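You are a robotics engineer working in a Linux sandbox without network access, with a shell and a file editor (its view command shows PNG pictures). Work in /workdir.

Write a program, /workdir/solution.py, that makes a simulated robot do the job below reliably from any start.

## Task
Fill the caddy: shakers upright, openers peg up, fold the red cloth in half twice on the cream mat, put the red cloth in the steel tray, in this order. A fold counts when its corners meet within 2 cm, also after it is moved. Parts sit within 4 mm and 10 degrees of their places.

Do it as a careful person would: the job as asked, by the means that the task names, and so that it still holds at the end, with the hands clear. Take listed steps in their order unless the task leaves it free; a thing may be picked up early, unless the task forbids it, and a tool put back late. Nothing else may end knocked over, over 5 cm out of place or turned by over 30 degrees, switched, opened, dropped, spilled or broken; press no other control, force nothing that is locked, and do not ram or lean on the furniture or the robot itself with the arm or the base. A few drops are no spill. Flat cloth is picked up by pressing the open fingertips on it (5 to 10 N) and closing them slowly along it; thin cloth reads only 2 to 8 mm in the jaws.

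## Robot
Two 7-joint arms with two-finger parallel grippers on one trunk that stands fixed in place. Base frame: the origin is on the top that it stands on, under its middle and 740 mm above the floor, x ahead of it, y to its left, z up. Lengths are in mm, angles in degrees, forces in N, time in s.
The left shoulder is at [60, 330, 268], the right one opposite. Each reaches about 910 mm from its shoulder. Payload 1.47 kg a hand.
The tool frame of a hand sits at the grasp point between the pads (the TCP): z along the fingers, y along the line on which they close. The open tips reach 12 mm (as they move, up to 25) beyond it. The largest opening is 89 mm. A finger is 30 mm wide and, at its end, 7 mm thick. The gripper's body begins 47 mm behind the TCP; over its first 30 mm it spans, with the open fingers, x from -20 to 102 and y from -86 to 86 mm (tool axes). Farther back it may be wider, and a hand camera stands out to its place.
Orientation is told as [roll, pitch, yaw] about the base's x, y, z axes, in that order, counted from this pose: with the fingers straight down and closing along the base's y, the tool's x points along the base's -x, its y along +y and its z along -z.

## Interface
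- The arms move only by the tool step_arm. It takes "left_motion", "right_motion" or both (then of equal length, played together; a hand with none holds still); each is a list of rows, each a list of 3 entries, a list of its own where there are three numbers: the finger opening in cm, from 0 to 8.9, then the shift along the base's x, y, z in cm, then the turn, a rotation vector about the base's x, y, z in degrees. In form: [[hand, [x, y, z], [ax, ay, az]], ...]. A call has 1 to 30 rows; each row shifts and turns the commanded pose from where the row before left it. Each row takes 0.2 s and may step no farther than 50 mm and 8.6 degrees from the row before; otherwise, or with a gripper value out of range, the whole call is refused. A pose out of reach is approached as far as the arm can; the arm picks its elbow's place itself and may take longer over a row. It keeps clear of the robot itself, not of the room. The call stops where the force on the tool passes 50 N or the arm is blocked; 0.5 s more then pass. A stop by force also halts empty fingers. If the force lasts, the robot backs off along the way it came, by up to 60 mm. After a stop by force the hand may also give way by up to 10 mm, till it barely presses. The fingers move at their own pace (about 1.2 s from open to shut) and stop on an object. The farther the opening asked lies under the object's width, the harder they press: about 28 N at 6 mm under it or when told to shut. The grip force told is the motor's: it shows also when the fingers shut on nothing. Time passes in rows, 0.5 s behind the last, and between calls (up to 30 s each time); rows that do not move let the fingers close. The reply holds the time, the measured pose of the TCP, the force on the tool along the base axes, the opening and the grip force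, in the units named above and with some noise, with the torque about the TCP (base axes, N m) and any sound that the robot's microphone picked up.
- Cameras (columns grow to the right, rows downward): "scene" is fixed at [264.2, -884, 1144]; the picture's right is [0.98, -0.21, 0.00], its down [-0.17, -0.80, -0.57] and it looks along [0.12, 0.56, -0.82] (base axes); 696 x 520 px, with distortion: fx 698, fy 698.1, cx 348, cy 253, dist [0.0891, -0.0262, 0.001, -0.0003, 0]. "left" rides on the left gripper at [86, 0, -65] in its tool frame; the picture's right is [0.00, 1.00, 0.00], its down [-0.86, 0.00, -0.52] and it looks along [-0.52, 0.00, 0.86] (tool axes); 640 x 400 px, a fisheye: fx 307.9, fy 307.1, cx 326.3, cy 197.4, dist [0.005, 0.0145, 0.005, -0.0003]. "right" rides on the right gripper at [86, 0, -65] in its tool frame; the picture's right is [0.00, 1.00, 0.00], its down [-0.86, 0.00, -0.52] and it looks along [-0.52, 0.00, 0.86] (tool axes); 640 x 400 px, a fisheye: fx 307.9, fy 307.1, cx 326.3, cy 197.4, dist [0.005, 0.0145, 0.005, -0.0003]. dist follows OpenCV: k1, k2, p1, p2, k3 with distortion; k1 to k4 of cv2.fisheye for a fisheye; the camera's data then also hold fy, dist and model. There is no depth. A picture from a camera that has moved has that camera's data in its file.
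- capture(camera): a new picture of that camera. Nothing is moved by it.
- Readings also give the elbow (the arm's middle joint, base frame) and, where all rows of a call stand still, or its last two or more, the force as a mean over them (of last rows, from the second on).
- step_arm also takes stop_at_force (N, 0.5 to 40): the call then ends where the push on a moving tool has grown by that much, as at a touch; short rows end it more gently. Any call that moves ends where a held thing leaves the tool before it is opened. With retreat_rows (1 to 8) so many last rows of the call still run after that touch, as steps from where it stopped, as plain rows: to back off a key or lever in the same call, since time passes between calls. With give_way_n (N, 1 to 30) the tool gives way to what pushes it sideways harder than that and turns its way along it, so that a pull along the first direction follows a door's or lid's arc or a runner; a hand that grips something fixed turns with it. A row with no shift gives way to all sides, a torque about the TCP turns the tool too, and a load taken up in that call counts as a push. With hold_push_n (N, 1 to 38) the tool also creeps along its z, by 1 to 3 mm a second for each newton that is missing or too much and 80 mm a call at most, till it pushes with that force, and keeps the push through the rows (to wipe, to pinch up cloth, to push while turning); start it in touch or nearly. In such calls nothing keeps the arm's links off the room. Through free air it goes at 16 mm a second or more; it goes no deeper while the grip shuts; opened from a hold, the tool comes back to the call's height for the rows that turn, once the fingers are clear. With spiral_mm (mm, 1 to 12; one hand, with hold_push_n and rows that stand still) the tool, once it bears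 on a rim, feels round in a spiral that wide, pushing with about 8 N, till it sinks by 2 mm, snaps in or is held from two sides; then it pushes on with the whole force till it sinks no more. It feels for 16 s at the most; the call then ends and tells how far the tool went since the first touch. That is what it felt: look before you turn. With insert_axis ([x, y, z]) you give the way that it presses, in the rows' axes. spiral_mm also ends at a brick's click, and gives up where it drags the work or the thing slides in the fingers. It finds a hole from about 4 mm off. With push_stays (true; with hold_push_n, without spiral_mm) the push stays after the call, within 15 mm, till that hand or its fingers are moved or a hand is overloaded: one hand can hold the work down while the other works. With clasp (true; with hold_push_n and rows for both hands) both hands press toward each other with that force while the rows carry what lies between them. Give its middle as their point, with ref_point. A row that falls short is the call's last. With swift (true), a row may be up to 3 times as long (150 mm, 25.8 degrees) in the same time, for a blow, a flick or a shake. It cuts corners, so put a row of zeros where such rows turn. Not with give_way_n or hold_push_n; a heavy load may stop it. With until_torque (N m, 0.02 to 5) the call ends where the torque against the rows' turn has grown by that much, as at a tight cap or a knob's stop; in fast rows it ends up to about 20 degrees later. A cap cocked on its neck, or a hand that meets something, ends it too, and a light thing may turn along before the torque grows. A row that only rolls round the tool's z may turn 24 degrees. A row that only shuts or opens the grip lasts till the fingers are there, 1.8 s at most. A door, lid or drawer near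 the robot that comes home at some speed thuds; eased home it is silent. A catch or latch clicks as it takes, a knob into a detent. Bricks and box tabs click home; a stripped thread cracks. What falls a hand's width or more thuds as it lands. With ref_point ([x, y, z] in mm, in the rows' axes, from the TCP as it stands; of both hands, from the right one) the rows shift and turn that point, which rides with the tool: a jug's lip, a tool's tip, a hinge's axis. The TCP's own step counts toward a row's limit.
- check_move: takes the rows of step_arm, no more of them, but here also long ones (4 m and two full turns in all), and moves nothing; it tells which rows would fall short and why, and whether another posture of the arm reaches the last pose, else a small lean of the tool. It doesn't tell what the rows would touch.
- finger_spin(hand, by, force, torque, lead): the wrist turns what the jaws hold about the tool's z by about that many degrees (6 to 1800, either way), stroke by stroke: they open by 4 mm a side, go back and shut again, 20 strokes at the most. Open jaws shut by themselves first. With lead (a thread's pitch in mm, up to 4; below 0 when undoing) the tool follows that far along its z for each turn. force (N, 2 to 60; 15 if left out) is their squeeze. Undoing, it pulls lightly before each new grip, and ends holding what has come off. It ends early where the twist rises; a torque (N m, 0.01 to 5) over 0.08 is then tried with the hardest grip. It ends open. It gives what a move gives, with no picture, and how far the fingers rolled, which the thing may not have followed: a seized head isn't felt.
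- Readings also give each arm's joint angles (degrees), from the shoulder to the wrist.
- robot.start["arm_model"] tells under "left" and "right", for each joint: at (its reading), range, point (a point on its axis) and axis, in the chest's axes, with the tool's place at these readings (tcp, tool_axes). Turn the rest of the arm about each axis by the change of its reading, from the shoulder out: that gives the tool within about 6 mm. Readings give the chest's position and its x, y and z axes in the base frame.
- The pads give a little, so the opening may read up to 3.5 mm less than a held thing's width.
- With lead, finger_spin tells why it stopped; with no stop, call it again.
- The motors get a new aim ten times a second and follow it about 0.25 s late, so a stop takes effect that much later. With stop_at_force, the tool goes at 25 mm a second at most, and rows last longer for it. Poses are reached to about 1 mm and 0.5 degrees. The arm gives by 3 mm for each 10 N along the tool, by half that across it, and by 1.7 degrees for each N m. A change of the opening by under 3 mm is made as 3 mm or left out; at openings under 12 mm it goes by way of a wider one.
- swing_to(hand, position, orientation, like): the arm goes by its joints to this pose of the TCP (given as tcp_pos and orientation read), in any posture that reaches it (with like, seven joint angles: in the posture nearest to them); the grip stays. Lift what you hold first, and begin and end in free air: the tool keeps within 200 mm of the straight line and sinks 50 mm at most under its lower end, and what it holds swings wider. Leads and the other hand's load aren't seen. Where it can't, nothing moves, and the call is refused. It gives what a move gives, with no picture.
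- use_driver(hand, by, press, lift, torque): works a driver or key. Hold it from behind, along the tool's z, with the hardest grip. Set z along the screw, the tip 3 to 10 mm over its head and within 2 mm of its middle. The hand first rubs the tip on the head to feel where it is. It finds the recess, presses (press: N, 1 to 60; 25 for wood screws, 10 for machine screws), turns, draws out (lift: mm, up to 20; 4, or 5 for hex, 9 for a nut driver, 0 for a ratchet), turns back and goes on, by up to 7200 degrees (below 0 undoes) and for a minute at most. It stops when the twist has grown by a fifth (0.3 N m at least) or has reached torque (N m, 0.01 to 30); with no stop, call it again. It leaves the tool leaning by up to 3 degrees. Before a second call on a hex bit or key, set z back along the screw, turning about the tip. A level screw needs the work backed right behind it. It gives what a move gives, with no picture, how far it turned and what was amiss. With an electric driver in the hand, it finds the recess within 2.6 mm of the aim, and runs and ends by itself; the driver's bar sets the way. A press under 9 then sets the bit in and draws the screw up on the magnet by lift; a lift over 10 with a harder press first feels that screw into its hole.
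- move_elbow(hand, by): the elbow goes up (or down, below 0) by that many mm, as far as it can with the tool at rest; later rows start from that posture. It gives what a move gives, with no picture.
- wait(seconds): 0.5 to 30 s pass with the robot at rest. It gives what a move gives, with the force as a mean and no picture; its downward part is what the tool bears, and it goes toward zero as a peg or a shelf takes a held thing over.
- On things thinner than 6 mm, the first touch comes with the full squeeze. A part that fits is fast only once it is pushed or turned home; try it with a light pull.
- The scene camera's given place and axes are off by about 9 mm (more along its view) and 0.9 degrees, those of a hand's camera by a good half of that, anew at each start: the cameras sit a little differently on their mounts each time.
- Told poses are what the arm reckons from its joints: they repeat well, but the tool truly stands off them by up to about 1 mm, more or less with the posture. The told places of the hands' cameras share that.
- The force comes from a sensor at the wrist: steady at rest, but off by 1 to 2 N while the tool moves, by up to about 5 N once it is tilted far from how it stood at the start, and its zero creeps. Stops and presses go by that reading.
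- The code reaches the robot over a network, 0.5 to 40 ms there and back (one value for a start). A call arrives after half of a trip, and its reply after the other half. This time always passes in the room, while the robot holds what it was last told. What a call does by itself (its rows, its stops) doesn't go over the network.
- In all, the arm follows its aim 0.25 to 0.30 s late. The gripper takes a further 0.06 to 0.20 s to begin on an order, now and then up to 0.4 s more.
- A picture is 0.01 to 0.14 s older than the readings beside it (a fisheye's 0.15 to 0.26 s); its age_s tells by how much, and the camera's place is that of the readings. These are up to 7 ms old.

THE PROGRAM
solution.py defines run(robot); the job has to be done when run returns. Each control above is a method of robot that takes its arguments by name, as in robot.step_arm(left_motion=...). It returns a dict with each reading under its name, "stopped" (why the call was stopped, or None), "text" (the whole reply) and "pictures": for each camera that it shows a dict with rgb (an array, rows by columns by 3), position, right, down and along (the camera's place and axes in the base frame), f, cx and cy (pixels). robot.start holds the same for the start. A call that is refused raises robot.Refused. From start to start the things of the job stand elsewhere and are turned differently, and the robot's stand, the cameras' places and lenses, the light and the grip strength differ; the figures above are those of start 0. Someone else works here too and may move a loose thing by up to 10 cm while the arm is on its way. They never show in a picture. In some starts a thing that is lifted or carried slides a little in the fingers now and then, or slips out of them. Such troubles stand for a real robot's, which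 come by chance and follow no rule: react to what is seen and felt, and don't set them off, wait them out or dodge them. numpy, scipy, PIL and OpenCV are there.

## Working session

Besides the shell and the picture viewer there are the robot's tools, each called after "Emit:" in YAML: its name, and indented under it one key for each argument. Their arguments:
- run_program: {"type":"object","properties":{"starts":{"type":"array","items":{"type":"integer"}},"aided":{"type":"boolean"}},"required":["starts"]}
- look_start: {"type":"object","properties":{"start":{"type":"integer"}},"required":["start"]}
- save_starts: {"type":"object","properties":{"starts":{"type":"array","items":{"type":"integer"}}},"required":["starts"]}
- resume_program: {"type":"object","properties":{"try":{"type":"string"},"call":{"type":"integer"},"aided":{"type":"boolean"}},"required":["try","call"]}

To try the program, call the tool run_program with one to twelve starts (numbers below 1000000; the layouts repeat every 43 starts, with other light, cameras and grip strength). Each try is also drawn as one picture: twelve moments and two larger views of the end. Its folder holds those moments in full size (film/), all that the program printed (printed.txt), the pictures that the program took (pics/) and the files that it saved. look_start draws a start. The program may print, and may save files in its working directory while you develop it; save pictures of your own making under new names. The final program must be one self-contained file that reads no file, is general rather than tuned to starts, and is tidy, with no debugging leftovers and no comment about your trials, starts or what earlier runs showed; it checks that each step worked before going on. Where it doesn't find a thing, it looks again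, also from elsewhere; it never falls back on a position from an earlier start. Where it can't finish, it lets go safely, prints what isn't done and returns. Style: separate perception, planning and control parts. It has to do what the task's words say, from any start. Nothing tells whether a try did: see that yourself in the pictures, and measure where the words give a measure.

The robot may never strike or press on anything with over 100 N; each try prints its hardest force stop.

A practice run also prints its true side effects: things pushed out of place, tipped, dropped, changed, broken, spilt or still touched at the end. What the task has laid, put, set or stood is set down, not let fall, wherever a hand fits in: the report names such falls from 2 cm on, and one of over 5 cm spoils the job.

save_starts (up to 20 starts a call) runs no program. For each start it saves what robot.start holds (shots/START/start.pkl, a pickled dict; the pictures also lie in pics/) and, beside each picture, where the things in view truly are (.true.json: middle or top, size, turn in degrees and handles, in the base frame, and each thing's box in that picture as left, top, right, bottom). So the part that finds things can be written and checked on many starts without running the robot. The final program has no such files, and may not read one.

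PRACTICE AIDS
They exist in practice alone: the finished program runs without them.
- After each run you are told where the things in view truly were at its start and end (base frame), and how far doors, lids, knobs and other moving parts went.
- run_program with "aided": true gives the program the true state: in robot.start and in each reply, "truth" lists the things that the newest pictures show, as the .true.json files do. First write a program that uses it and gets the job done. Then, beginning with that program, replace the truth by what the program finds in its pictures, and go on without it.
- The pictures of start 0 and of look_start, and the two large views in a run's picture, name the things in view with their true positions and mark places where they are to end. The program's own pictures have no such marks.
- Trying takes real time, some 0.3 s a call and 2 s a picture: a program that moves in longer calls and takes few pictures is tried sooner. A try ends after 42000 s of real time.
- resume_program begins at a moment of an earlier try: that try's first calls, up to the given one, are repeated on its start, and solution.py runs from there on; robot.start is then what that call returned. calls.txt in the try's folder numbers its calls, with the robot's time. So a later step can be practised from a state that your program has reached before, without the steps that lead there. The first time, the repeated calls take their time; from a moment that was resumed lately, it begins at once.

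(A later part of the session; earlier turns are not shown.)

```bash
cd /workdir; cat src/40_rig.py src/30_arm.py dev/r3.py dev/var.py dev/spy.py dev/build.sh
```

```text
# ---------------------------------------------------------------- control: the arms

class Rig:
    """The two arms. A path is a list of poses; `paths` holds one of equal length for each hand."""

    def __init__(self, robot):
        self.robot = robot
        self.state = robot.start
        self.arms = {side: Arm(robot.start, side) for side in SIDES}
        self.opening = {side: min(self.width(side), WIDEST) for side in SIDES}

    def joints(self, side):
        return np.array(self.state[f"{side}_joint angles"], float)

    def width(self, side):
        return self.state[f"{side}_width"]

    def pose(self, side):
        roll, tilt, yaw = self.state[f"{side}_orientation"]
        pose = Pose(np.array(self.state[f"{side}_tcp_pos"], float), yaw, tilt, roll)
        return self.arms[side].wound(pose, self.joints(side))

    def _call(self, control, **arguments):
        try:
            self.state = getattr(self.robot, control)(**arguments)
        except self.robot.Refused as refusal:
            raise Failure(f"a move was refused: {refusal}") from refusal
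        return self.state["stopped"]

    def _row(self, side, start=None, goal=None):
        if start is None:
            return [self.opening[side] / 10, [0.0] * 3, [0.0] * 3]
        return [self.opening[side] / 10, ((goal.point - start.point) / 10).tolist(), start.turn_to(goal).tolist()]

    def _rows(self, paths, step):
        rows, poses = {side: [] for side in paths}, {side: self.pose(side) for side in paths}
        for goals in zip(*paths.values()):
            goals = {side: replace(goal, yaw=poses[side].yaw + wrap(goal.yaw - poses[side].yaw))
                     for side, goal in zip(paths, goals)}
            count = max(row_count(poses[side], goal, np.linalg.norm(goal.point - poses[side].point) / step, 8.5)
                        for side, goal in goals.items())
            for side, goal in goals.items():
                between = [poses[side].towards(goal, k / count) for k in range(count + 1)]
                rows[side] += [self._row(side, *pair) for pair in zip(between, between[1:])]
            poses = goals
        return rows

    def _play(self, rows, **options):
        """Plays rows, 30 a call; tells why they were stopped, if they were."""
        for first in range(0, len(next(iter(rows.values()))), 30):
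            motions = {f"{side}_motion": rows[side][first:first + 30] for side in rows}
            if stopped := self._call("step_arm", **motions, **options):
                return stopped
        return None

    def move(self, paths, opening=None, step=49.0, still=0):
        """Moves through the free air and checks that the hands got there."""
        if opening is not None:
            self.opening.update(dict.fromkeys(paths, opening))
        rows = self._rows(paths, step)
        if stopped := self._play({side: rows[side] + [self._row(side)] * still for side in rows}):
            raise Failure(f"a move was stopped: {stopped}")
        for side, path in paths.items():
            pose = self.pose(side)
            if np.linalg.norm(pose.point - path[-1].point) > 12 or np.linalg.norm(pose.turn_to(path[-1])) > 5:
                raise Failure(f"the {side} hand fell short of its goal")

    def rise(self, side, height):
        pose = self.pose(side)
        if pose.point[2] < height - 5:
            self.move({side: [pose.at_height(height)]}, step=35.0)

    def feel(self, side, path, force, step=5.0):
        """Moves slowly until the hand meets something; tells whether it did."""
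        return self._play(self._rows({side: path}, step), stop_at_force=force) is not None

    def nudge(self, shifts, count):
        """Shifts the hands from where they were last told to be, in so many rows."""
        rows = {side: [[self.opening[side] / 10, (shift / count / 10).tolist(), [0.0] * 3]] * count
                for side, shift in shifts.items()}
        if stopped := self._play(rows):
            raise Failure(f"a move was stopped: {stopped}")

    def pinch(self, sweeps, force):
        """Presses the open fingertips down and shuts them slowly. A hand with a sweep's direction
        goes along it, so that the finger on that side stands still."""
        rows = {}
        for side, sweep in sweeps.items():
            opening = self.opening[side]
            openings = [opening] * 5 + [*np.linspace(opening, 13, 1 + int(np.ceil((opening - 13) / 4)))[1:], 0.0, 0.0]
            shifts = [*(-np.diff(openings[:-2], prepend=opening) / 2), 2.0, 2.0]
            # A row without any shift would last until the fingers are there.
            rows[side] = [[width / 10, ((sweep * shift + UP * 0.01 * (shift > 0)) / 10).tolist(), [0.0] * 3]
                          for width, shift in zip(openings, shifts)]
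            self.opening[side] = 0.0
        if stopped := self._play(rows, hold_push_n=force):
            raise Failure(f"a pinch was stopped: {stopped}")
        self.nudge(dict.fromkeys(sweeps, UP * 0.3), 2)

    def grip(self, sides, opening):
        self.opening.update(dict.fromkeys(sides, opening))
        self._play({side: [self._row(side)] for side in sides})

    def swing(self, side, pose, posture):
        if stopped := self._call("swing_to", hand=side, position=pose.point.tolist(), like=posture.tolist(),
                                 orientation=[float(wrap(angle)) for angle in (pose.roll, pose.tilt, pose.yaw)]):
            raise Failure(f"a move was stopped: {stopped}")

    def settle(self, side, posture):
        """Brings the arm into a posture while the tool stays where it is; in stages, if that is far."""
        pose, joints = self.pose(side), self.joints(side)
        if abs(joints - posture).max() > 10:
            for swing in np.linspace(joints[2], posture[2], 2 + int(abs(joints - posture)[:3].max() / 60))[1:-1]:
                (between,), (slack,) = self.arms[side].postures([pose], swing)
                if slack > 3:
                    self.swing(side, pose, between)
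            self.swing(side, pose, posture)

    def travel(self, side, room, goal, posture, opening=None):
        """Goes round everything in the room to a pose, and ends there in the given posture."""
        arm = self.arms[side]
        way = plan_travel(arm, room, self.pose(side), self.joints(side), goal, max(self.opening[side], opening or 0))
        if way is None:
            raise Failure(f"the {side} hand has no clear way")
        while len(arm.follow(self.joints(side), way)) < len(way) > 4:
            self.settle(side, arm.postures([self.pose(side)])[0][0])
            self.move({side: way[:4]})
            way = way[4:]
        self.move({side: way}, opening, still=1)
        self.settle(side, posture)


# ---------------------------------------------------------------- planning: the arm and the room

CAMERA = np.array([86.0, 0.0, -65.0])       # in the tool frame
CAMERA_AXES = np.array([[0.0, 1, 0], [-0.86, 0, -0.52], [-0.52, 0, 0.86]]).T   # right, down, along
CAMERA_LEAN = 31.0                          # the tilt at which the camera looks straight down
WRIST = np.array([0.0, 0.0, -247.0])
FINGER_HALF_WIDTH = 15.0
WIDEST = 89.0                               # opening of the fingers
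BASE_RADIUS = 66.0
MAST_RADIUS = 50.0                          # the robot's post, at the base's origin


def tip_reach(opening):
    """How far the fingertips reach beyond the TCP."""
    return 25.0 - 13.0 * (opening / WIDEST) ** 2.4


def hand_balls(opening):
    """Balls (x, y, z, radius) in the tool frame that cover the hand and the wrist."""
    tip, half = tip_reach(opening), opening / 2
    balls = [(0, 0, z, 48) for z in (-150, -200, -247)] + [(58, 0, -105, 14)]
    for side in (-1, 1):
        balls += [(x, side * (half + 4), tip - back, 4) for x in (-11, 0, 11) for back in (4, 14, 24)]
        balls += [(x, side * (half + 8), tip - back, 9) for x in (-7, 7) for back in (35, 48)]
        balls += [(x, side * (half + 21), tip - 66, 13) for x in (-5, 5)]
        balls += [(0, side * (half + 24), -66, 20), (0, side * 20, -68, 27), (0, side * 20, -110, 34),
                  (-45, side * 10, -98, 24), (86, side * 10, -74, 22)]
    return np.array(balls, float)


def part_balls(part):
    """Balls (x, y, z, radius) that stand for a part."""
    rims = [part.circle(along, part.kind.radius - 4, 8) for along in np.linspace(4, part.kind.length - 4, 4)]
    return np.c_[np.concatenate(rims), np.full(32, 4.0)]


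class Arm:
    """The kinematics of one arm. Joint angles may come in batches, one posture a row."""

    def __init__(self, start, side):
        model, chest = start["arm_model"][side], np.array(start["chest position"])
        self.zero = np.array(model["at"])
        self.limits = np.array(model["range"])
        self.points = np.array(model["point"]) + chest
        self.axes = unit(np.array(model["axis"]))
        self.tcp = np.array(model["tcp"]) + chest
        self.tool = np.array(model["tool_axes"]).T
        self.shoulder = self.points[0]
        self.sense = np.sign(self.axes[0, 2])

    def frames(self, joints):
        """The joints' points and axes, the TCP and the tool's axes."""
        turn, shift = np.tile(np.eye(3), (len(joints), 1, 1)), np.zeros((len(joints), 3))
        points, axes = [], []
        for point, axis, angle in zip(self.points, self.axes, np.radians(joints - self.zero).T):
            points.append(turn @ point + shift)
            axes.append(turn @ axis)
            turn = turn @ Rotation.from_rotvec(angle[:, None] * axis).as_matrix()
            shift = points[-1] - turn @ point
        return np.stack(points, 1), np.stack(axes, 1), turn @ self.tcp + shift, turn @ self.tool

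    def _solve(self, joints, poses, free, rounds):
        """The least change of the free joints that reaches the poses, and whether it does."""
        goals, goal_axes = np.array([p.point for p in poses]), np.array([p.axes for p in poses])
        for _ in range(rounds):
            points, axes, tcp, tool = self.frames(joints)
            slopes = np.concatenate([np.cross(axes, tcp[:, None] - points) / 1000, axes], axis=2) * free[:, None]
            turn = Rotation.from_matrix(goal_axes @ tool.transpose(0, 2, 1)).as_rotvec()
            error = np.concatenate([(goals - tcp) / 1000, turn], axis=1)
            pull = np.linalg.solve(slopes.transpose(0, 2, 1) @ slopes + 1e-5 * np.eye(6), error[..., None])
            step = np.degrees(slopes @ pull)[..., 0]
            joints = joints + step * np.minimum(1, 20 / (abs(step).max(axis=1, keepdims=True) + 1e-9))
        return joints, np.linalg.norm(error, axis=1) < 2e-3

    def slack(self, joints):
        """How far the postures are from the nearest joint limit."""
        return np.minimum(joints - self.limits[:, 0], self.limits[:, 1] - joints).min(axis=-1)

    def azimuth(self, pose):
        return bearing(pose.to_base(WRIST) - self.shoulder)

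    def wound(self, pose, joints):
        """The pose with its yaw counted in whole turns as the wrist stands in that posture."""
        expected = self.azimuth(pose) + 180 - self.sense * joints[6]
        return replace(pose, yaw=expected + wrap(pose.yaw - expected))

    def postures(self, poses, swing=0.0):
        """The elbow-up postures for the poses and their slack, which is -1 out of reach.
        `swing` is the angle of the third joint, which leans the elbow aside."""
        seeds = np.array([[self.sense * self.azimuth(p) - swing, -15, swing, 135, 0, 60,
                           self.sense * wrap(180 + self.azimuth(p) - p.yaw)] for p in poses])
        joints, reached = self._solve(seeds, poses, np.array([1.0, 1, 0, 1, 1, 1, 1]), 30)
        joints[:, 6] = wrap(joints[:, 6])
        return joints, np.where(reached, self.slack(joints), -1.0)

    def leaning(self, pose, lean):
        """The posture for a pose in which the upper arm leans to its left by about that angle, or None."""
        (joints,), _ = self.postures([pose])
        turn = np.degrees(np.arctan(lean / (joints[1] or 1.0)))
        joints[:3] += self.sense * turn, np.copysign(np.hypot(joints[1], lean), joints[1]) - joints[1], -self.sense * turn
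        (joints,), (reached,) = self._solve(joints[None], [pose], np.array([1.0, 0, 1, 1, 1, 1, 1]), 12)
        joints[6] = wrap(joints[6])
        return joints if reached else None

    def follow(self, joints, poses):
        """The postures that the arm takes along closely spaced poses, as far as it gets."""
        path = []
        for pose in poses:
            (joints,), (reached,) = self._solve(joints[None], [pose], np.ones(7), 4)
            if not reached or self.slack(joints) < 2:
                break
            path.append(joints)

    def arc(self, start, goal, step=40.0):
        """Closely spaced poses from start to goal on which the wrist goes round the shoulder."""
        spokes = [level(pose.to_base(WRIST) - self.shoulder, 0) for pose in (start, goal)]
        radii, angles = np.linalg.norm(spokes, axis=1), [bearing(spoke) for spoke in spokes]

        def at(share):
            pose = start.towards(goal, share)
            spoke = heading(np.interp(share, (0, 1), angles)) * np.interp(share, (0, 1), radii)
            return pose.carrying(WRIST, self.shoulder + spoke).at_height(pose.point[2])

        length = np.linalg.norm(np.diff([at(share).point for share in np.linspace(0, 1, 9)], axis=0), axis=1).sum()
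        return [at(share) for share in np.linspace(0, 1, 1 + row_count(start, goal, length / step))[1:]]

    def link_balls(self, joints):
        """Balls along the upper arm and the forearm, for each posture."""
        points = self.frames(joints)[0]
        chain = [points[:, a] + share * (points[:, b] - points[:, a])
                 for a, b in ((1, 2), (3, 5)) for share in (0.0, 0.25, 0.5, 0.75, 1.0)]
        radii = np.tile([62.0, 55, 50, 50, 55, 55, 50, 45, 45, 48], (len(joints), 1))
        return np.dstack([np.stack(chain, 1), radii])


def row_count(start, goal, least=1.0, turn=8.0):
    """How many rows the turn from start to goal takes, or `least` if that is more."""
    angle = np.hypot(goal.tilt - start.tilt, abs(goal.yaw - start.yaw) + abs(goal.roll - start.roll))
    return int(np.ceil(max(least, angle / turn, 1.0)))


def straight(start, goal, step=40.0):
    count = row_count(start, goal, np.linalg.norm(goal.point - start.point) / step)
    return [start.towards(goal, k / count) for k in range(1, count + 1)]


def outside(*excesses):
    """The distance from a solid, given how far points lie beyond each of its pairs of faces."""
    excesses = np.array(np.broadcast_arrays(*excesses))
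    return np.linalg.norm(np.maximum(excesses, 0), axis=0) + np.minimum(excesses.max(axis=0), 0)


@dataclass
class Room:
    """What is known of the table. `filled` holds the numbers of the caddy's filled holes;
    with an `allowance` the things count as that much smaller."""
    mat: Placed = None
    wall: Placed = None
    tray: Placed = None
    caddy: Placed = None
    loose: tuple = ()
    filled: frozenset = frozenset()
    allowance: float = 0.0

    @property
    def seated(self):
        return [seated(self.caddy, hole) for hole in self.filled]

    def without(self, part):
        return replace(self, loose=tuple(other for other in self.loose if other is not part))

    def floor(self, points):
        """The height on which a part would rest at the points."""
        boxes = ((self.mat, MAT_SIZE, MAT_TOP), (self.tray, TRAY_SIZE, TRAY_FLOOR), (self.caddy, CADDY_SIZE, CADDY_TOP))
        return np.max([top * (abs(box.local(points)) < np.array(size) / 2).all(axis=-1)
                       for box, size, top in boxes], axis=0)

    def inland(self, point):
        """How far at least a point is from the table's edge, going by what stands on the table."""
        corners = np.concatenate([self.mat.corners(MAT_SIZE), self.tray.corners(TRAY_SIZE),
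                                  self.caddy.corners(CADDY_SIZE)])
        return cv2.pointPolygonTest(cv2.convexHull(corners[:, :2].astype(np.float32)), point[:2].tolist(), True)

    def bare(self, part):
        """Whether a part would rest on the bare table there, with room round it."""
        balls = part_balls(part)
        off_mat = (abs(self.mat.local(balls[:, :3])) > np.array(MAT_SIZE) / 2 + 8).any(axis=1).all()
        return off_mat and self.inland(part.middle) > 25 and self.gaps(balls * (1, 1, 0, 1) + (0, 0, 10, 0), steep=10.0) > 20

    def gaps(self, balls, steep=1.0):
        """The least distance of each set of balls from the things in the room. Heights over the
        table, the mat and the caddy count `steep` times, for the fingers may come close to these."""
        points, radii = balls[..., :3], balls[..., 3] - self.allowance

        def over(top):
            return (points[..., 2] - radii - top) * steep + radii

        gaps = [over(0.0), np.hypot(points[..., 0], points[..., 1]) - MAST_RADIUS]
        if self.wall is not None:
            gaps.append(-self.wall.local(points)[..., 0] - 20)
        for box, size, height in ((self.mat, MAT_SIZE, over(MAT_TOP)), (self.caddy, CADDY_SIZE, over(CADDY_TOP)),
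                                  (self.tray, TRAY_SIZE, points[..., 2] - TRAY_RIM)):
            if box is not None:
                beyond = abs(box.local(points)) - np.array(size) / 2
                gaps.append(outside(beyond[..., 0], beyond[..., 1], height))
        for part in (*self.loose, *self.seated):
            along = (points - part.middle) @ part.axis
            aside = np.linalg.norm(points - part.middle - along[..., None] * part.axis, axis=-1)
            gaps.append(outside(abs(along) - part.kind.length / 2, aside - part.kind.radius))
        return (np.min(gaps, axis=0) - radii).min(axis=-1)


def placed_balls(poses, balls):
    """Balls of the tool frame in the base frame, one set a pose."""
    return np.array([np.c_[pose.to_base(balls[:, :3]), balls[:, 3]] for pose in poses])


def clearances(arm, room, poses, joints, opening):
    """For each pose: how clear the hand and the arm are of the room and of the robot itself."""
    hand, links = placed_balls(poses, hand_balls(opening)), arm.link_balls(joints)
    spoke = hand[..., :3] - arm.shoulder
    base = outside(np.hypot(spoke[..., 0], spoke[..., 1]) - BASE_RADIUS, spoke[..., 2]) - hand[..., 3]
    upper = links[:, None, :5] - hand[:, :, None] * (1, 1, 1, -1)
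    own = np.minimum(base.min(axis=1), (np.linalg.norm(upper[..., :3], axis=-1) - upper[..., 3]).min(axis=(1, 2)))
    return np.min([room.gaps(hand, steep=6.0), room.gaps(links[:, 2:]), own], axis=0)


class DevFolder(ClothFolder):
    S=[]
    def truth(self):
        t=[t for t in SPY.truth if t['name']=='red cloth']
        return t[0] if t else None
    def record(self,tag,**values):
        room,rig=self.room,self.rig; t=self.truth(); e=dict(tag=tag,n=SPY.n,w=[rig.width(s) for s in SIDES],tips=[room.mat.local(rig.pose(s).to_base(UP*25)) for s in SIDES],poses=[vars(rig.pose(s)) for s in SIDES],time=rig.state['time'],
            mat=vars(room.mat),tray=vars(room.tray),seen_cloth=self.cloth and self.cloth.corners,**{k:(vars(v) if isinstance(v,Placed) else v) for k,v in values.items()})
        if t:
            o=np.array(t['own_corners'],float); e.update(c=room.mat.local(o),z=o[:,2],t=t,hull=room.mat.local(np.array(t['corners'],float)))
            print('  TRUE',tag,np.c_[e['c'],e['z']].round().astype(int).tolist(),'top',t['top_z'])
        self.S.append(e); pickle.dump(dict(v=VARIANT,S=self.S),open('stages.pkl','wb'))
    def measure(self,folds):
        r=super().measure(folds); self.record(f'm{folds}'); return r
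    def note(self,tag,**values):
        if tag in('lift','laid'): self.scout.shoot()
        if tag=='lift' and len([e for e in self.S if e['tag']=='m1'])>0 and self.rig.opening['left']==0: self.rig.robot.capture(camera='left'); self.scout.shoot()
        self.record(tag,**values)
def run(robot):
    global VARIANT
    VARIANT=v=VAR.get(tuple(robot.start['left_tcp_pos']),{}); print(v)
    for k,x in v.items():
        if k=='hem': globals()['HEM_PINCHES']=(Pinch(x[0]+x[3],x[2],x[0],x[1]),*HEM_PINCHES[1:])
        elif k=='corner': globals()['CORNER_PINCH']=Pinch(x[0]+8,x[2],x[0],x[1])
        elif k!='start': assert k in globals(); globals()[k]=x
    rig = Rig(robot); scout = Scout(rig)
    def parts(pictures):
        scout.room.caddy=find_caddy(pictures); scout.room.loose=tuple(p for kind in (SALT,MINT,SPICE) for p in find_parts(pictures,kind,scout.room.floor)[:1])
    scout.find_parts=parts
    scout.survey()
    pickle.dump((scout.mount, scout.table), open('mount.pkl','wb'))
    f=DevFolder(rig,scout); f.fold_twice(); f.put_in_tray()
    print('Done', rig.state['time'])
import pickle,sys
def write(table,out='/workdir/dev/_var.py'):
    V={tuple(pickle.load(open(f'/workdir/shots/{s}/start.pkl','rb'))['left_tcp_pos']):dict(v,start=s) for s,v in table.items()}
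    assert len(V)==len(table); open(out,'w').write('\nVAR='+repr(V)+'\n'); print(list(table))


import sys, time, pickle, traceback
class Spy:
    """Development only: logs every call and keeps the truth away from the program."""
    def __init__(s, robot):
        s._r=robot; s.start=robot.start; s.Refused=robot.Refused; s.n=0; s.truth=robot.start.get('truth') or []; s.log=[]; s.last=robot.start
    def __getattr__(s, name):
        f=getattr(s._r,name)
        def call(**kw):
            t=time.time(); s.n+=1
            opts={k:(np.round(v,2).tolist() if isinstance(v,(list,float)) else v) for k,v in kw.items() if not k.endswith('_motion')}
            try: r=f(**kw)
            except s.Refused as e:
                print(f'#{s.n} {name} REFUSED {e}'); raise
            s.log.append((s.n,name,kw,{k:v for k,v in r.items() if k!='pictures'}))
            if name=='capture':
                s.truth=r.get('truth') or s.truth; print(f'#{s.n} capture {kw["camera"]}')
                for t in r.get('truth') or []:
                    if t['name']=='red cloth' and SHOW_CLOTH: print('   CLOTH',np.array(t['own_corners']).astype(int).tolist(),'top',t['top_z'])
            elif name=='check_move': print(f'#{s.n} check', {k:v for k,v in r.items() if k not in('pictures','truth')})
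            else:
                s.last=r; hs=[h for h in('left','right') if h+'_motion' in kw or kw.get('hand')==h] or ['right']
                rows=len(kw.get(hs[0]+'_motion',[])); note=[l for l in r['text'].split('\n') if l and not l.startswith(('left_','right_','time','chest','left joints','right joints','stopped'))]
                print(f"#{s.n} [{r['time']:.1f}] {name}{rows or ''} {opts or ''} "+' | '.join(f"{h[0]} p{r[h+'_tcp_pos']} o{r[h+'_orientation']} F{r[h+'_wrist_force']} w{r[h+'_width']} g{r[h+'_finger_force']} j{np.round(r[h+'_joint angles']).astype(int).tolist()}" for h in hs)+f" ({time.time()-t:.0f}s)"+(f" STOP {r['stopped'][:75]}" if r['stopped'] else '')+(f" NOTE {note}" if note else ''))
            return r
        return call
SHOW_CLOTH=False
_run=run
def run(robot):
    global SPY
    out=sys.stdout; sys.stdout=open('out.txt','w',buffering=1); SPY=Spy(robot)
    try: _run(SPY)
    except BaseException: traceback.print_exc(file=sys.stdout); print("!! "+traceback.format_exc().strip().split("\n")[-1])
    finally:
        pickle.dump(SPY.log,open('log.pkl','wb')); sys.stdout.close(); sys.stdout=out
        print(''.join(l for l in open('out.txt') if l.startswith(('Done','Not done','!')))[:500])
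#!/bin/bash
# build.sh run-file : dev build
cd /workdir; cat $(ls src/*.py | grep -v 90_) "$@" dev/spy.py > solution.py; python3 -c "import ast;ast.parse(open('solution.py').read())"
```

```bash
cd /workdir; cat src/25_find.py src/20_camera.py
```

```text
# ---------------------------------------------------------------- perception: things

WORK_MIDDLE = np.array([400.0, -150.0, 0.0])
WORK_SIZE = (1100.0, 1150.0)
PARTS_MIDDLE = np.array([410.0, -280.0, 0.0])
PARTS_SIZE = (760.0, 760.0)


def find_box(pictures, colours, size, z, margin):
    """The best place for a box of these colours and height z, and how well it fits (up to 1)."""
    grid = Grid(level(WORK_MIDDLE, z), WORK_SIZE, min(size[1] / 22, 5.0))
    view = np.minimum(*(mean_share(pictures, colours, grid.points - UP * drop) for drop in (0, z)))
    found = []
    for angle in range(-90, 90, 3):
        along, across = kernel_axes(np.hypot(*size) / 2 + margin, grid.pitch, angle)
        inside = (abs(along) <= size[0] / 2) & (abs(across) <= size[1] / 2)
        cell, score = peak(correlate(view, contrast_kernel(inside, margin, grid.pitch)))
        found.append((score, Placed(grid.place(cell), angle)))
    score, box = max(found, key=lambda item: item[0])
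    return box, score


def box_outline(size, spacing=5.0):
    """Points round a rectangle and the outward normals there, in the rectangle's own axes."""
    points, normals = [], []
    for normal in np.array([[1, 0], [-1, 0], [0, 1], [0, -1]]):
        side = abs(normal[::-1]) @ size / 2 - 4
        for offset in np.linspace(-side, side, int(2 * side / spacing)):
            points.append(normal * size / 2 + offset * normal[::-1])
            normals.append(normal)
    return np.array(points), np.array(normals, float)


def fit_edges(pictures, guess, points, normals, step_across, reaches):
    """Lays a level outline on the edges in the pictures; also tells the share that fits.

    step_across(picture, profiles) gives a value along each outward profile; an edge is
    where that value falls most steeply.
    """
    thing = guess
    for reach in reaches:
        offsets = np.linspace(-reach - 1, reach + 1, int(8 * (reach + 1)) + 1)
        outward = Placed(np.zeros(3), thing.angle).at(*normals.T)
        profiles = thing.at(*points.T)[:, None] + offsets[:, None] * outward[:, None]
        edges, index, shown = [], [], 0
        for picture in pictures:
            values = step_across(picture, profiles)
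            in_view = np.isfinite(values).all(axis=1)
            falls = np.nan_to_num(values[:, :-8] - values[:, 8:])
            steepest = falls.argmax(axis=1)
            sure = in_view & (falls.max(axis=1) > 0.06) & (steepest > 0) & (steepest < falls.shape[1] - 1)
            edges.append(profiles[sure, steepest[sure] + 4])
            index.append(np.flatnonzero(sure))
            shown += in_view.sum()
        edges, index = np.concatenate(edges), np.concatenate(index)
        if len(index) < 30:
            return guess, 0.0

        def placed(x):
            return Placed(level(x, guess.middle[2]), x[2])

        def misses(x):
            return ((placed(x).local(edges) - points[index]) * normals[index]).sum(axis=1)

        fit = least_squares(misses, [*thing.middle[:2], thing.angle], loss="cauchy", f_scale=reach / 5)
        thing = placed(fit.x)
    return thing, float((abs(fit.fun) < reaches[-1] / 2).sum() / shown)


def find_sheet(pictures, colours, size, z):
    """The mat or the tray, with its angle pointing away from the robot; or None."""
    box, score = find_box(pictures, colours, size, z, 20.0)
    if score < 0.45:
        return None
    box = replace(box, angle=box.angle if heading(box.angle) @ box.middle > 0 else box.angle + 180)
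    return fit_edges(pictures, box, *box_outline(np.array(size)),
                     lambda picture, profiles: -picture.share(["table"], profiles), (10.0, 5.0))[0]


def hidden(eye, points, parts):
    """Which of the points lie behind the pieces of the parts that rise over the caddy, seen from `eye`."""
    rays = unit(points - eye)
    mask = np.zeros(points.shape[:-1], bool)
    for part in parts:
        for along in np.linspace(max(CADDY_TOP - part.foot[2], 0), part.kind.length, 6):
            middle = part.foot + part.axis * along - eye
            mask |= np.linalg.norm(np.cross(rays, middle), axis=-1) < part.kind.radius + 2
    return mask


def fit_caddy(pictures, guess, filled=(), held=()):
    """The caddy, laid on the rims of its empty holes and on its outline, and the share that fits."""
    parts = [*held, *(seated(guess, hole) for hole in filled)]
    points, normals = [], []
    for hole, (_, along, radius) in enumerate(HOLES):
        if hole not in filled:
            round_about = ring(np.zeros(3), 1.0, int(20 + 2 * radius))[:, :2]
            points.append(round_about * radius + (along, 0))
            normals.append(-round_about)
    border, outward = box_outline(np.array(CADDY_SIZE), 4.0)
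    rims = np.arange(sum(map(len, points)) + len(border)) < sum(map(len, points))

    def step_across(picture, profiles):
        bright = picture.sample(picture.brightness, profiles)
        side_seen = ((picture.position - profiles[:, 0]) * (profiles[:, -1] - profiles[:, 0])).sum(axis=1) > 0
        wood = picture.share(["wood"], profiles)
        values = np.where((rims | side_seen)[:, None], bright, wood)
        return np.where(hidden(picture.position, profiles, parts) | np.isnan(wood), np.nan, values)

    return fit_edges(pictures, guess, np.concatenate([*points, border]), np.concatenate([*normals, outward]),
                     step_across, (6.0, 3.0, 1.5))


def find_caddy(pictures, filled=(), held=()):
    """The caddy, or None. Its holes tell which way round it stands."""
    box, score = find_box(pictures, ["wood"], CADDY_SIZE, CADDY_TOP, 12.0)
    if score < 0.25:
        return None
    fits = [fit_caddy(pictures, replace(box, angle=box.angle + turn), filled, held) for turn in (0, 180)]
    return max(fits, key=lambda fit: fit[1])[0]


def shaker_scores(pictures, kind, grid):
    """How much each place of the grid looks like an upright shaker of this kind (up to 1)."""
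    cap = grid.points + UP * kind.length
    along, across = kernel_axes(kind.radius + 12, grid.pitch, 0)
    kernel = contrast_kernel(np.hypot(along, across) <= kind.radius, 9.0, grid.pitch)
    scores = correlate(mean_share(pictures, ["steel"], cap), kernel)
    body, views = 0.0, 0.0
    for picture, z in itertools.product(pictures, (6.0, 16.0, 26.0)):
        points = grid.points + UP * z
        ray = picture.position - points
        past_cap = np.hypot(ray[..., 0], ray[..., 1]) * (kind.body - z) / ray[..., 2] > kind.radius
        share = np.where(past_cap, picture.share(kind.colours[:1], points), np.nan)
        body, views = body + np.nan_to_num(share), views + np.isfinite(share)
    body = ndimage.uniform_filter((body + 0.5) / (views + 1.0), 3)
    return np.sqrt(np.maximum(scores, 0) * body)


def lying_scores(pictures, kind, grid):
    """How much each place of the grid looks like the body of a lying part (up to 1), and at which angle."""
    view = mean_share(pictures, kind.colours, grid.points + UP * kind.radius)
    angles = np.arange(0, 180, 12)
    scores = []
    for angle in angles:
        along, across = kernel_axes(kind.length / 2 + kind.radius + 10, grid.pitch, angle)
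        inside = (abs(along) <= kind.body / 2) & (abs(across) <= kind.radius)
        scores.append(correlate(view, contrast_kernel(inside, 9.0, grid.pitch)))
    return np.max(scores, axis=0), angles[np.argmax(scores, axis=0)]


def draw_part(picture, part):
    """The window of a picture in which a part would show, and in it the masks of its body,
    of its head and of a band round both."""
    kind = part.kind
    pieces = [(3, -7, kind.length + 7, kind.radius + 7), (2, kind.body, kind.length, kind.head_radius),
              (1, 0, kind.body, kind.radius)]
    if (picture.position - part.foot) @ part.axis > kind.body:
        pieces[1:] = pieces[:0:-1]
    outlines = [picture.project(np.concatenate([part.circle(end, radius, 16) for end in ends]))
                for _, *ends, radius in pieces]
    size = picture.brightness.shape[::-1]
    low, high = (np.clip(bound(outlines[0], axis=0), 0, size).astype(int) for bound in (np.min, np.max))
    canvas = np.zeros((high - low)[::-1] + 1, np.uint8)
    for (label, *_), outline in zip(pieces, outlines):
        cv2.fillConvexPoly(canvas, cv2.convexHull(np.int32((outline - low) * 16)), label, shift=4)
    return np.s_[low[1]:high[1], low[0]:high[0]], [canvas[:-1, :-1] == label for label in (1, 2, 3)]


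def likeness(pictures, part):
    """How well a part, drawn into the pictures, agrees with them (up to 1)."""
    kind = part.kind
    samples = []
    for picture in pictures:
        window, (body, head, band) = draw_part(picture, part)
        table, own, head_colour = (sum(picture.shares[colour][window] for colour in colours)
                                   for colours in (["table"], kind.colours, [kind.head_colour]))
        matt = body | head if part.upright or kind is OPENER else body      # a lying cap mirrors the table
        shade = picture.brightness[window]
        shade = shade[head] - np.median(shade[body]) if body.any() else np.zeros(0)
        samples.append((table[matt], own[band], own[body], head_colour[head], shade))
    values = [np.concatenate(sample) for sample in zip(*samples)]
    values = [value[np.isfinite(value)] for value in values]
    if min(map(len, values)) < 20:
        return 0.0
    on_table, spill, body_share, head_share = (value.mean() for value in values[:4])
    score = (1 - on_table - spill) * np.sqrt(min(body_share / 0.4, 1) * min(head_share / 0.4, 1))
    if kind is SALT and not part.upright:                                   # only its shade tells the cap from the foot
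        score *= np.clip(0.6 - 2 * np.median(values[4]), 0.6, 1)
    return float(score)


def fit_part(pictures, part, steps):
    """The part shifted and turned, in ever smaller steps, to agree best with the pictures; and its likeness."""
    best = likeness(pictures, part)
    for step in steps:
        moves = [(heading(bearing(part.axis) + angle) * step, 0.0) for angle in (0, 90, 180, 270)]
        moves += [] if part.upright else [(np.zeros(3), turn * step) for turn in (-2, 2)]
        for _ in range(4):
            trials = [part.shifted(*move) for move in moves]
            scores = [likeness(pictures, trial) for trial in trials]
            if max(scores) <= best:
                break
            best, part = max(scores), trials[int(np.argmax(scores))]
    return part, best


def peaks(scores, grid, count):
    """The highest separate peaks of the scores on a grid, as (row, column) cells."""
    scores, cells = scores.copy(), []
    while len(cells) < count and scores.max() > 0.2:
        cells.append(np.unravel_index(np.argmax(scores), scores.shape))
        scores[np.linalg.norm(grid.points - grid.points[cells[-1]], axis=2) < 30] = 0
    return cells


def find_parts(pictures, kind, floor, middle=PARTS_MIDDLE, size=PARTS_SIZE):
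    """The parts of this kind that the pictures show, the surest first.
    floor(points) tells the height on which a part would rest there."""
    grid = Grid(level(middle, 0), size, 2.5)
    near_table = ndimage.uniform_filter(mean_share(pictures, ["table", "cloth"], grid.points), 55) > 0.15
    grid.points[..., 2] = floor(grid.points)
    lying, angles = lying_scores(pictures, kind, grid)
    guesses = []
    for cell in peaks(lying * near_table, grid, 4):
        for axis in (heading(angles[cell]), -heading(angles[cell])):
            guesses.append(Part(kind, grid.points[cell] + UP * kind.radius - axis * kind.body / 2, axis))
    if kind is not OPENER:
        standing = shaker_scores(pictures, kind, grid) * near_table * (grid.points[..., 2] < CADDY_TOP)
        guesses += [Part(kind, grid.points[cell], UP) for cell in peaks(standing, grid, 3)]
    fits = [fit_part(pictures, guess, (4.0, 2.0)) for guess in guesses]
    # From one side a standing shaker looks like a lying one, so the lying one has to fit better.
    fits = [(part, score * (1.0 if part.upright or kind is OPENER else 0.85)) for part, score in fits]
    found = []
    for part, score in sorted(fits, key=lambda fit: -fit[1]):
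        if score > 0.55 and all(np.linalg.norm(part.middle - other.middle) > kind.radius + 14 for other in found):
            found.append(part)
    return found


def fit_cap(picture, kind, top, reach=14.0):
    """The middle of a shaker's cap near `top`, from its nine holes, and how well they match."""
    spacing = 0.36 * kind.radius
    grid = Grid(top, (2 * reach + 4 * spacing,) * 2, 0.3)
    view = picture.sample(picture.brightness, grid.points)
    if np.isnan(view).mean() > 0.3:
        return top, 0.0
    view = np.nan_to_num(view - np.nanmean(view)).astype(np.float32)
    view -= cv2.GaussianBlur(view, (0, 0), spacing * 0.6 / grid.pitch)
    near = np.linalg.norm(grid.points - top, axis=2) <= reach
    found = []
    for angle in range(0, 90, 5):
        along, across = kernel_axes(1.95 * spacing, grid.pitch, angle)
        disc = np.hypot(along, across) <= 1.95 * spacing
        holes = sum(np.exp(-((along - i * spacing) ** 2 + (across - j * spacing) ** 2) / 2.6)
                    for i, j in itertools.product((-1, 0, 1), repeat=2))
        kernel = disc * (holes[disc].mean() - holes)
        spread = correlate(view ** 2, disc) - correlate(view, disc) ** 2 / disc.sum()
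        scores = correlate(view, kernel) / np.sqrt(np.maximum(spread, 1e-2) * (kernel ** 2).sum())
        found.append(peak(np.where(near, scores, -1.0)))
    cell, score = max(found, key=lambda item: item[1])
    return grid.place(cell), score


def measure_part(pictures, part):
    """A part measured from close by, or None if the pictures do not show it well.
    A shaker is told by the holes in its cap, and by its outline only from several sides."""
    outline, agreement = fit_part(pictures, part, (4.0, 2.0, 1.0, 0.5))
    if part.upright:
        top, score = fit_cap(pictures[-1], part.kind, part.foot + UP * CAP_HOLES_HEIGHT)
        foot = level(top, part.foot[2])
        if score > 0.6 or (score > 0.4 and agreement > 0.5 and np.linalg.norm(foot - outline.foot) < 3):
            return replace(part, foot=foot)
    return outline if agreement > 0.65 and (len(pictures) > 1 or not part.upright) else None


def filled_holes(picture, caddy):
    """The holes in which a picture from above shows their parts."""
    filled = set()
    for hole in range(len(HOLES)):
        part = seated(caddy, hole)
        top = ring(part.foot + UP * part.kind.length, 0.65 * part.kind.head_radius, 16)
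        if mean_share([picture], [part.kind.head_colour], top).mean() > 0.5:
            filled.add(hole)
    return frozenset(filled)


def cloth_mask(pictures, grid):
    """The cells of a grid that the cloth covers, its white stripes included."""
    red = (mean_share(pictures, ["cloth"], grid.points) > 0.5).astype(np.uint8)
    red = cv2.morphologyEx(red, cv2.MORPH_OPEN, np.ones((int(4 / grid.pitch) | 1,) * 2, np.uint8))
    bridge = cv2.getStructuringElement(cv2.MORPH_ELLIPSE, (int(30 / grid.pitch) | 1,) * 2)
    labels, count = ndimage.label(cv2.morphologyEx(red, cv2.MORPH_CLOSE, bridge))
    if not count:
        return np.zeros_like(red, bool)
    return ndimage.binary_fill_holes(labels == 1 + np.argmax(np.bincount(labels.ravel())[1:]))


def find_wall(pictures, mat):
    """The table's end behind the mat, where the wall stands; its angle points into the wall."""
    ahead = Placed(level(mat.middle, 0), mat.angle)
    distances = np.arange(MAT_SIZE[0] / 2 + 20, 900, 4.0)
    lanes = ahead.at(*np.meshgrid(distances, np.linspace(-100, 100, 9)))
    green = np.median(mean_share(pictures, ["table"], lanes), axis=0) > 0.4
    return Placed(ahead.at(distances[np.argmax(np.cumsum(green - 0.5))]), mat.angle)


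def outermost(points, direction):
    return points[np.argsort(points @ heading(direction))[-12:]].mean(axis=0) + heading(direction) * 2


def find_cloth(pictures, near, angle):
    """The cloth near a place, at that place's height, or None if the pictures do not show all of
    its corners. These are counted from the side that runs about along `angle`."""
    grid = Grid(near, (640, 640), 1.0)
    points = grid.points[cloth_mask(pictures, grid)]
    if len(points) < 5000:
        return None
    angle += wrap(4 * (cv2.minAreaRect(points[:, :2].astype(np.float32))[2] - angle)) / 4
    corners = np.array([outermost(points, angle + turn) for turn in (-135, -45, 45, 135)])
    round_corners = np.concatenate([ring(corner, 10.0, 8) for corner in corners])
    return Cloth(corners) if (mean_share(pictures, COLOURS, round_corners) > 0).all() else None


def find_cloth_corner(picture, near, direction):
    """The cloth's corner that points in a direction, if it is in view near a place; else None."""
    grid = Grid(near, (130, 130), 1.0, direction - 45)
    points = grid.points[cloth_mask([picture], grid)]
    if len(points) < 1500:
        return None
    corner = outermost(points, direction)
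    in_view = np.isfinite(picture.share(["cloth"], ring(corner, 10.0, 8))).all()
    return corner if in_view and np.linalg.norm(corner - near) < 35 else None


def cloth_has_moved(picture, cloth):
    """Whether a picture shows the cloth well outside its outline, or none well inside."""
    grid = Grid(cloth.middle, (600, 600), 2.0)
    outline = np.zeros(grid.shape[::-1], np.uint8)
    cv2.fillConvexPoly(outline, np.int32((cloth.corners - grid.origin)[:, :2] / grid.pitch), 1)
    in_view = ndimage.minimum_filter(np.isfinite(picture.share(["cloth"], grid.points)), 15)
    covered = cloth_mask([picture], grid)
    wrong = ndimage.binary_opening(in_view & (covered != outline), np.ones((6, 6)))
    print("  moved?", int(wrong.sum()), int((in_view & covered).sum()))
    return wrong.sum() > 300


def stripes_angle(picture, near, angle):
    """The direction of the cloth's stripes round a place that is nearest to `angle`; None if too few are in view."""
    grid = Grid(near, (220, 220), 1.0)
    in_view = np.isfinite(picture.share(["cloth"], grid.points))
    inside = ndimage.binary_erosion(cloth_mask([picture], grid) & in_view, iterations=6)
    if inside.sum() < 4000:
        return None
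    view = cv2.GaussianBlur(np.nan_to_num(picture.sample(picture.brightness, grid.points)), (0, 0), 1.5)
    up, right = np.gradient(view)
    slopes = (right + 1j * up)[inside]
    return angle + wrap(np.angle((abs(slopes) * np.exp(4j * np.angle(slopes))).sum(), deg=True) - 4 * angle) / 4


# ---------------------------------------------------------------- perception: pictures

# log(R/G) and log(B/G) of each surface less those of the table, and how widely each varies.
COLOURS = {
    "table": ((0.00, 0.00), (0.05, 0.05)),
    "cream": ((0.24, 0.03), (0.05, 0.04)),
    "steel": ((0.22, 0.13), (0.05, 0.04)),
    "wood": ((0.47, -0.16), (0.06, 0.07)),
    "orange": ((0.55, -0.48), (0.08, 0.12)),
    "spice": ((0.92, -0.18), (0.16, 0.08)),
    "mint": ((-0.32, -0.50), (0.12, 0.16)),
    "cloth": ((0.90, 0.06), (0.28, 0.05)),
}


def log_colours(rgb):
    """Per pixel: log(R/G), log(B/G) and log(G)."""
    red, green, blue = cv2.split(np.log(cv2.GaussianBlur(rgb.astype(np.float32), (0, 0), 0.9) + 6))
    return np.dstack([red - green, blue - green, green])


def table_colour(shots):
    """The table's colour in this light: the median of the greenish pixels."""
    pixels = np.concatenate([log_colours(shot["rgb"]).reshape(-1, 3) for shot in shots])
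    greenish = (pixels[:, 0] < -0.1) & (pixels[:, 1] < 0.05) & (pixels[:, 2] > 3.5)
    if greenish.mean() < 0.02:
        raise Failure("the table is not in view")
    return np.median(pixels[greenish], axis=0)


class Picture:
    """A fisheye picture with its camera. `mount` corrects the told place of the camera:
    a shift in mm and a turn in degrees, both in the camera's axes."""

    def __init__(self, shot, mount, table):
        self.shot = shot
        self.table = table
        told = np.array([shot["right"], shot["down"], shot["along"]], float).T
        self.position = np.array(shot["position"], float) + told @ mount[:3]
        self.axes = told @ Rotation.from_rotvec(mount[3:], degrees=True).as_matrix()
        self.focus = np.array([shot["f"], shot["fy"]])
        self.middle = np.array([shot["cx"], shot["cy"]])

    @cached_property
    def brightness(self):
        grey = self.shot["rgb"].astype(np.float32).mean(axis=2)
        return np.log(cv2.GaussianBlur(grey, (0, 0), 0.7) + 6)

    @cached_property
    def shares(self):
        """For each surface, how surely each pixel shows it; NaN on the black fingers."""
        seen = log_colours(self.shot["rgb"]) - self.table
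        odds = {name: (1 + (((seen[..., :2] - mean) / spread) ** 2).sum(axis=2) / 4) ** -4
                for name, (mean, spread) in COLOURS.items()}
        total = sum(odds.values()) + 0.002
        black = (seen[..., 2] < -0.9) & (np.hypot(seen[..., 0] - 0.22, seen[..., 1] - 0.13) < 0.25)
        total[ndimage.binary_dilation(ndimage.binary_opening(black, iterations=4), iterations=3)] = np.nan
        return {name: value / total for name, value in odds.items()}

    def _distorted(self, angle):
        return angle * np.polyval([*self.shot["dist"][::-1], 1.0], angle ** 2)

    def project(self, points):
        seen = (points - self.position) @ self.axes
        aside = np.hypot(seen[..., 0], seen[..., 1]) + 1e-9
        scale = self._distorted(np.minimum(np.arctan2(aside, seen[..., 2]), 1.6)) / aside
        return seen[..., :2] * scale[..., None] * self.focus + self.middle

    def on_plane(self, pixels, z):
        """Where the rays through the pixels meet the level plane at height z."""
        flat = (pixels - self.middle) / self.focus
        radius = np.linalg.norm(flat, axis=-1, keepdims=True) + 1e-9
        angles = np.linspace(0.0, 1.6, 800)
        angle = np.interp(radius, self._distorted(angles), angles)
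        rays = np.concatenate([flat / radius * np.sin(angle), np.cos(angle)], -1) @ self.axes.T
        return self.position + rays * (z - self.position[2]) / np.minimum(rays[..., 2:], -1e-3)

    def sample(self, layer, points):
        """The values of a per-pixel layer where the points appear; NaN outside the picture."""
        pixels = self.project(points)
        return ndimage.map_coordinates(layer, [pixels[..., 1], pixels[..., 0]], order=1, cval=np.nan)

    def share(self, colours, points):
        return self.sample(sum(self.shares[colour] for colour in set(colours)), points)


def mean_share(pictures, colours, points):
    """How surely the points have one of the colours, over the pictures that show them."""
    shares = np.array([picture.share(colours, points) for picture in pictures])
    return (np.nansum(shares, axis=0) / np.maximum(np.isfinite(shares).sum(axis=0), 1)).astype(np.float32)


class Grid:
    """A level raster of points round a middle; its columns run along `angle`."""

    def __init__(self, middle, size, pitch, angle=0.0):
        self.steps = np.array([heading(angle), heading(angle + 90)]) * pitch
        self.shape = np.round(np.array(size) / pitch).astype(int) | 1
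        self.origin = middle - (self.shape - 1) / 2 @ self.steps
        self.pitch = pitch
        self.points = self.place(np.stack(np.meshgrid(*map(np.arange, self.shape)), -1))

    def place(self, cells):
        """The points at (column, row) cells."""
        return self.origin + np.asarray(cells) @ self.steps


def peak(scores):
    """The (column, row) of the highest score, to a fraction of a cell, and that score."""
    row, column = np.unravel_index(np.argmax(scores), scores.shape)
    cell = []
    for line, i in ((scores[row], column), (scores[:, column], row)):
        bend = line[i - 1] - 2 * line[i] + line[i + 1] if 0 < i < len(line) - 1 else 0.0
        cell.append(i + (line[i - 1] - line[i + 1]) / (2 * bend) if bend < 0 else i)
    return np.array(cell, float), float(scores[row, column])


def correlate(view, kernel):
    return cv2.filter2D(view, -1, kernel.astype(np.float32), borderType=cv2.BORDER_CONSTANT)


def kernel_axes(reach, pitch, angle):
    """Coordinates along and across a direction for the cells of a square kernel."""
    steps = np.arange(-int(reach / pitch), int(reach / pitch) + 1) * pitch
    x, y = np.meshgrid(steps, steps)
    cos, sin, _ = heading(angle)
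    return x * cos + y * sin, y * cos - x * sin


def contrast_kernel(inside, margin, pitch):
    """Weights for: the mean within a shape less the mean in a band round it."""
    band = ~inside & (ndimage.distance_transform_edt(~inside) * pitch <= margin)
    return inside / inside.sum() - band / band.sum()


def calibrate_mount(from_above, from_aside, table, cloth_middle):
    """The camera's mount error: the one that makes the cloth's checks agree in all shots.
    Only those from aside show a turn about the camera's own axis."""
    grid = Grid(level(cloth_middle, CLOTH_TOP), (500, 500), 1.0)
    mount, half = np.zeros(6), 20
    for shots, reach, own_turn in ((from_above, 18, 0.05), (from_above + from_aside, 10, 0.5)):
        pictures = [Picture(shot, mount, table) for shot in shots]
        views = [np.nan_to_num(p.sample(p.brightness, grid.points)).astype(np.float32) for p in pictures]
        clear = [ndimage.minimum_filter(cloth_mask([p], grid), 35) for p in pictures]
        best = int(np.argmax([mask.sum() for mask in clear[:len(from_above)]]))
        far = half + reach
        inner = np.pad(clear[best][far + 1:-far - 1, far + 1:-far - 1], far + 1).astype(np.uint8)
        marks = cv2.goodFeaturesToTrack(cv2.GaussianBlur(views[best], (0, 0), 2), 80, 0.1, 30,
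                                        mask=inner, blockSize=21)
        if marks is None or len(marks) < 15:
            raise Failure("too little of the cloth's pattern is in view")
        pixels = np.full((len(shots), len(marks), 2), np.nan)
        for j, (x, y) in enumerate(marks[:, 0].astype(int)):
            patch = views[best][y - half:y + half + 1, x - half:x + half + 1]
            for i, picture in enumerate(pictures):
                window = views[i][y - far:y + far + 1, x - far:x + far + 1]
                cell, score = peak(cv2.matchTemplate(window, patch, cv2.TM_CCOEFF_NORMED))
                if clear[i][y, x] and score > 0.8:
                    pixels[i, j] = picture.project(grid.place(cell - reach + (x, y)))

        def disagreement(trial):
            places = np.array([Picture(shot, trial, table).on_plane(seen, CLOTH_TOP)
                               for shot, seen in zip(shots, pixels)])
            scatter = np.nan_to_num(places - np.nanmean(places, axis=0))
            return np.r_[scatter.ravel(), trial / [10, 10, 10, 1, 1, own_turn]]

        mount = least_squares(disagreement, mount, loss="soft_l1", f_scale=0.5).x
    return mount
```

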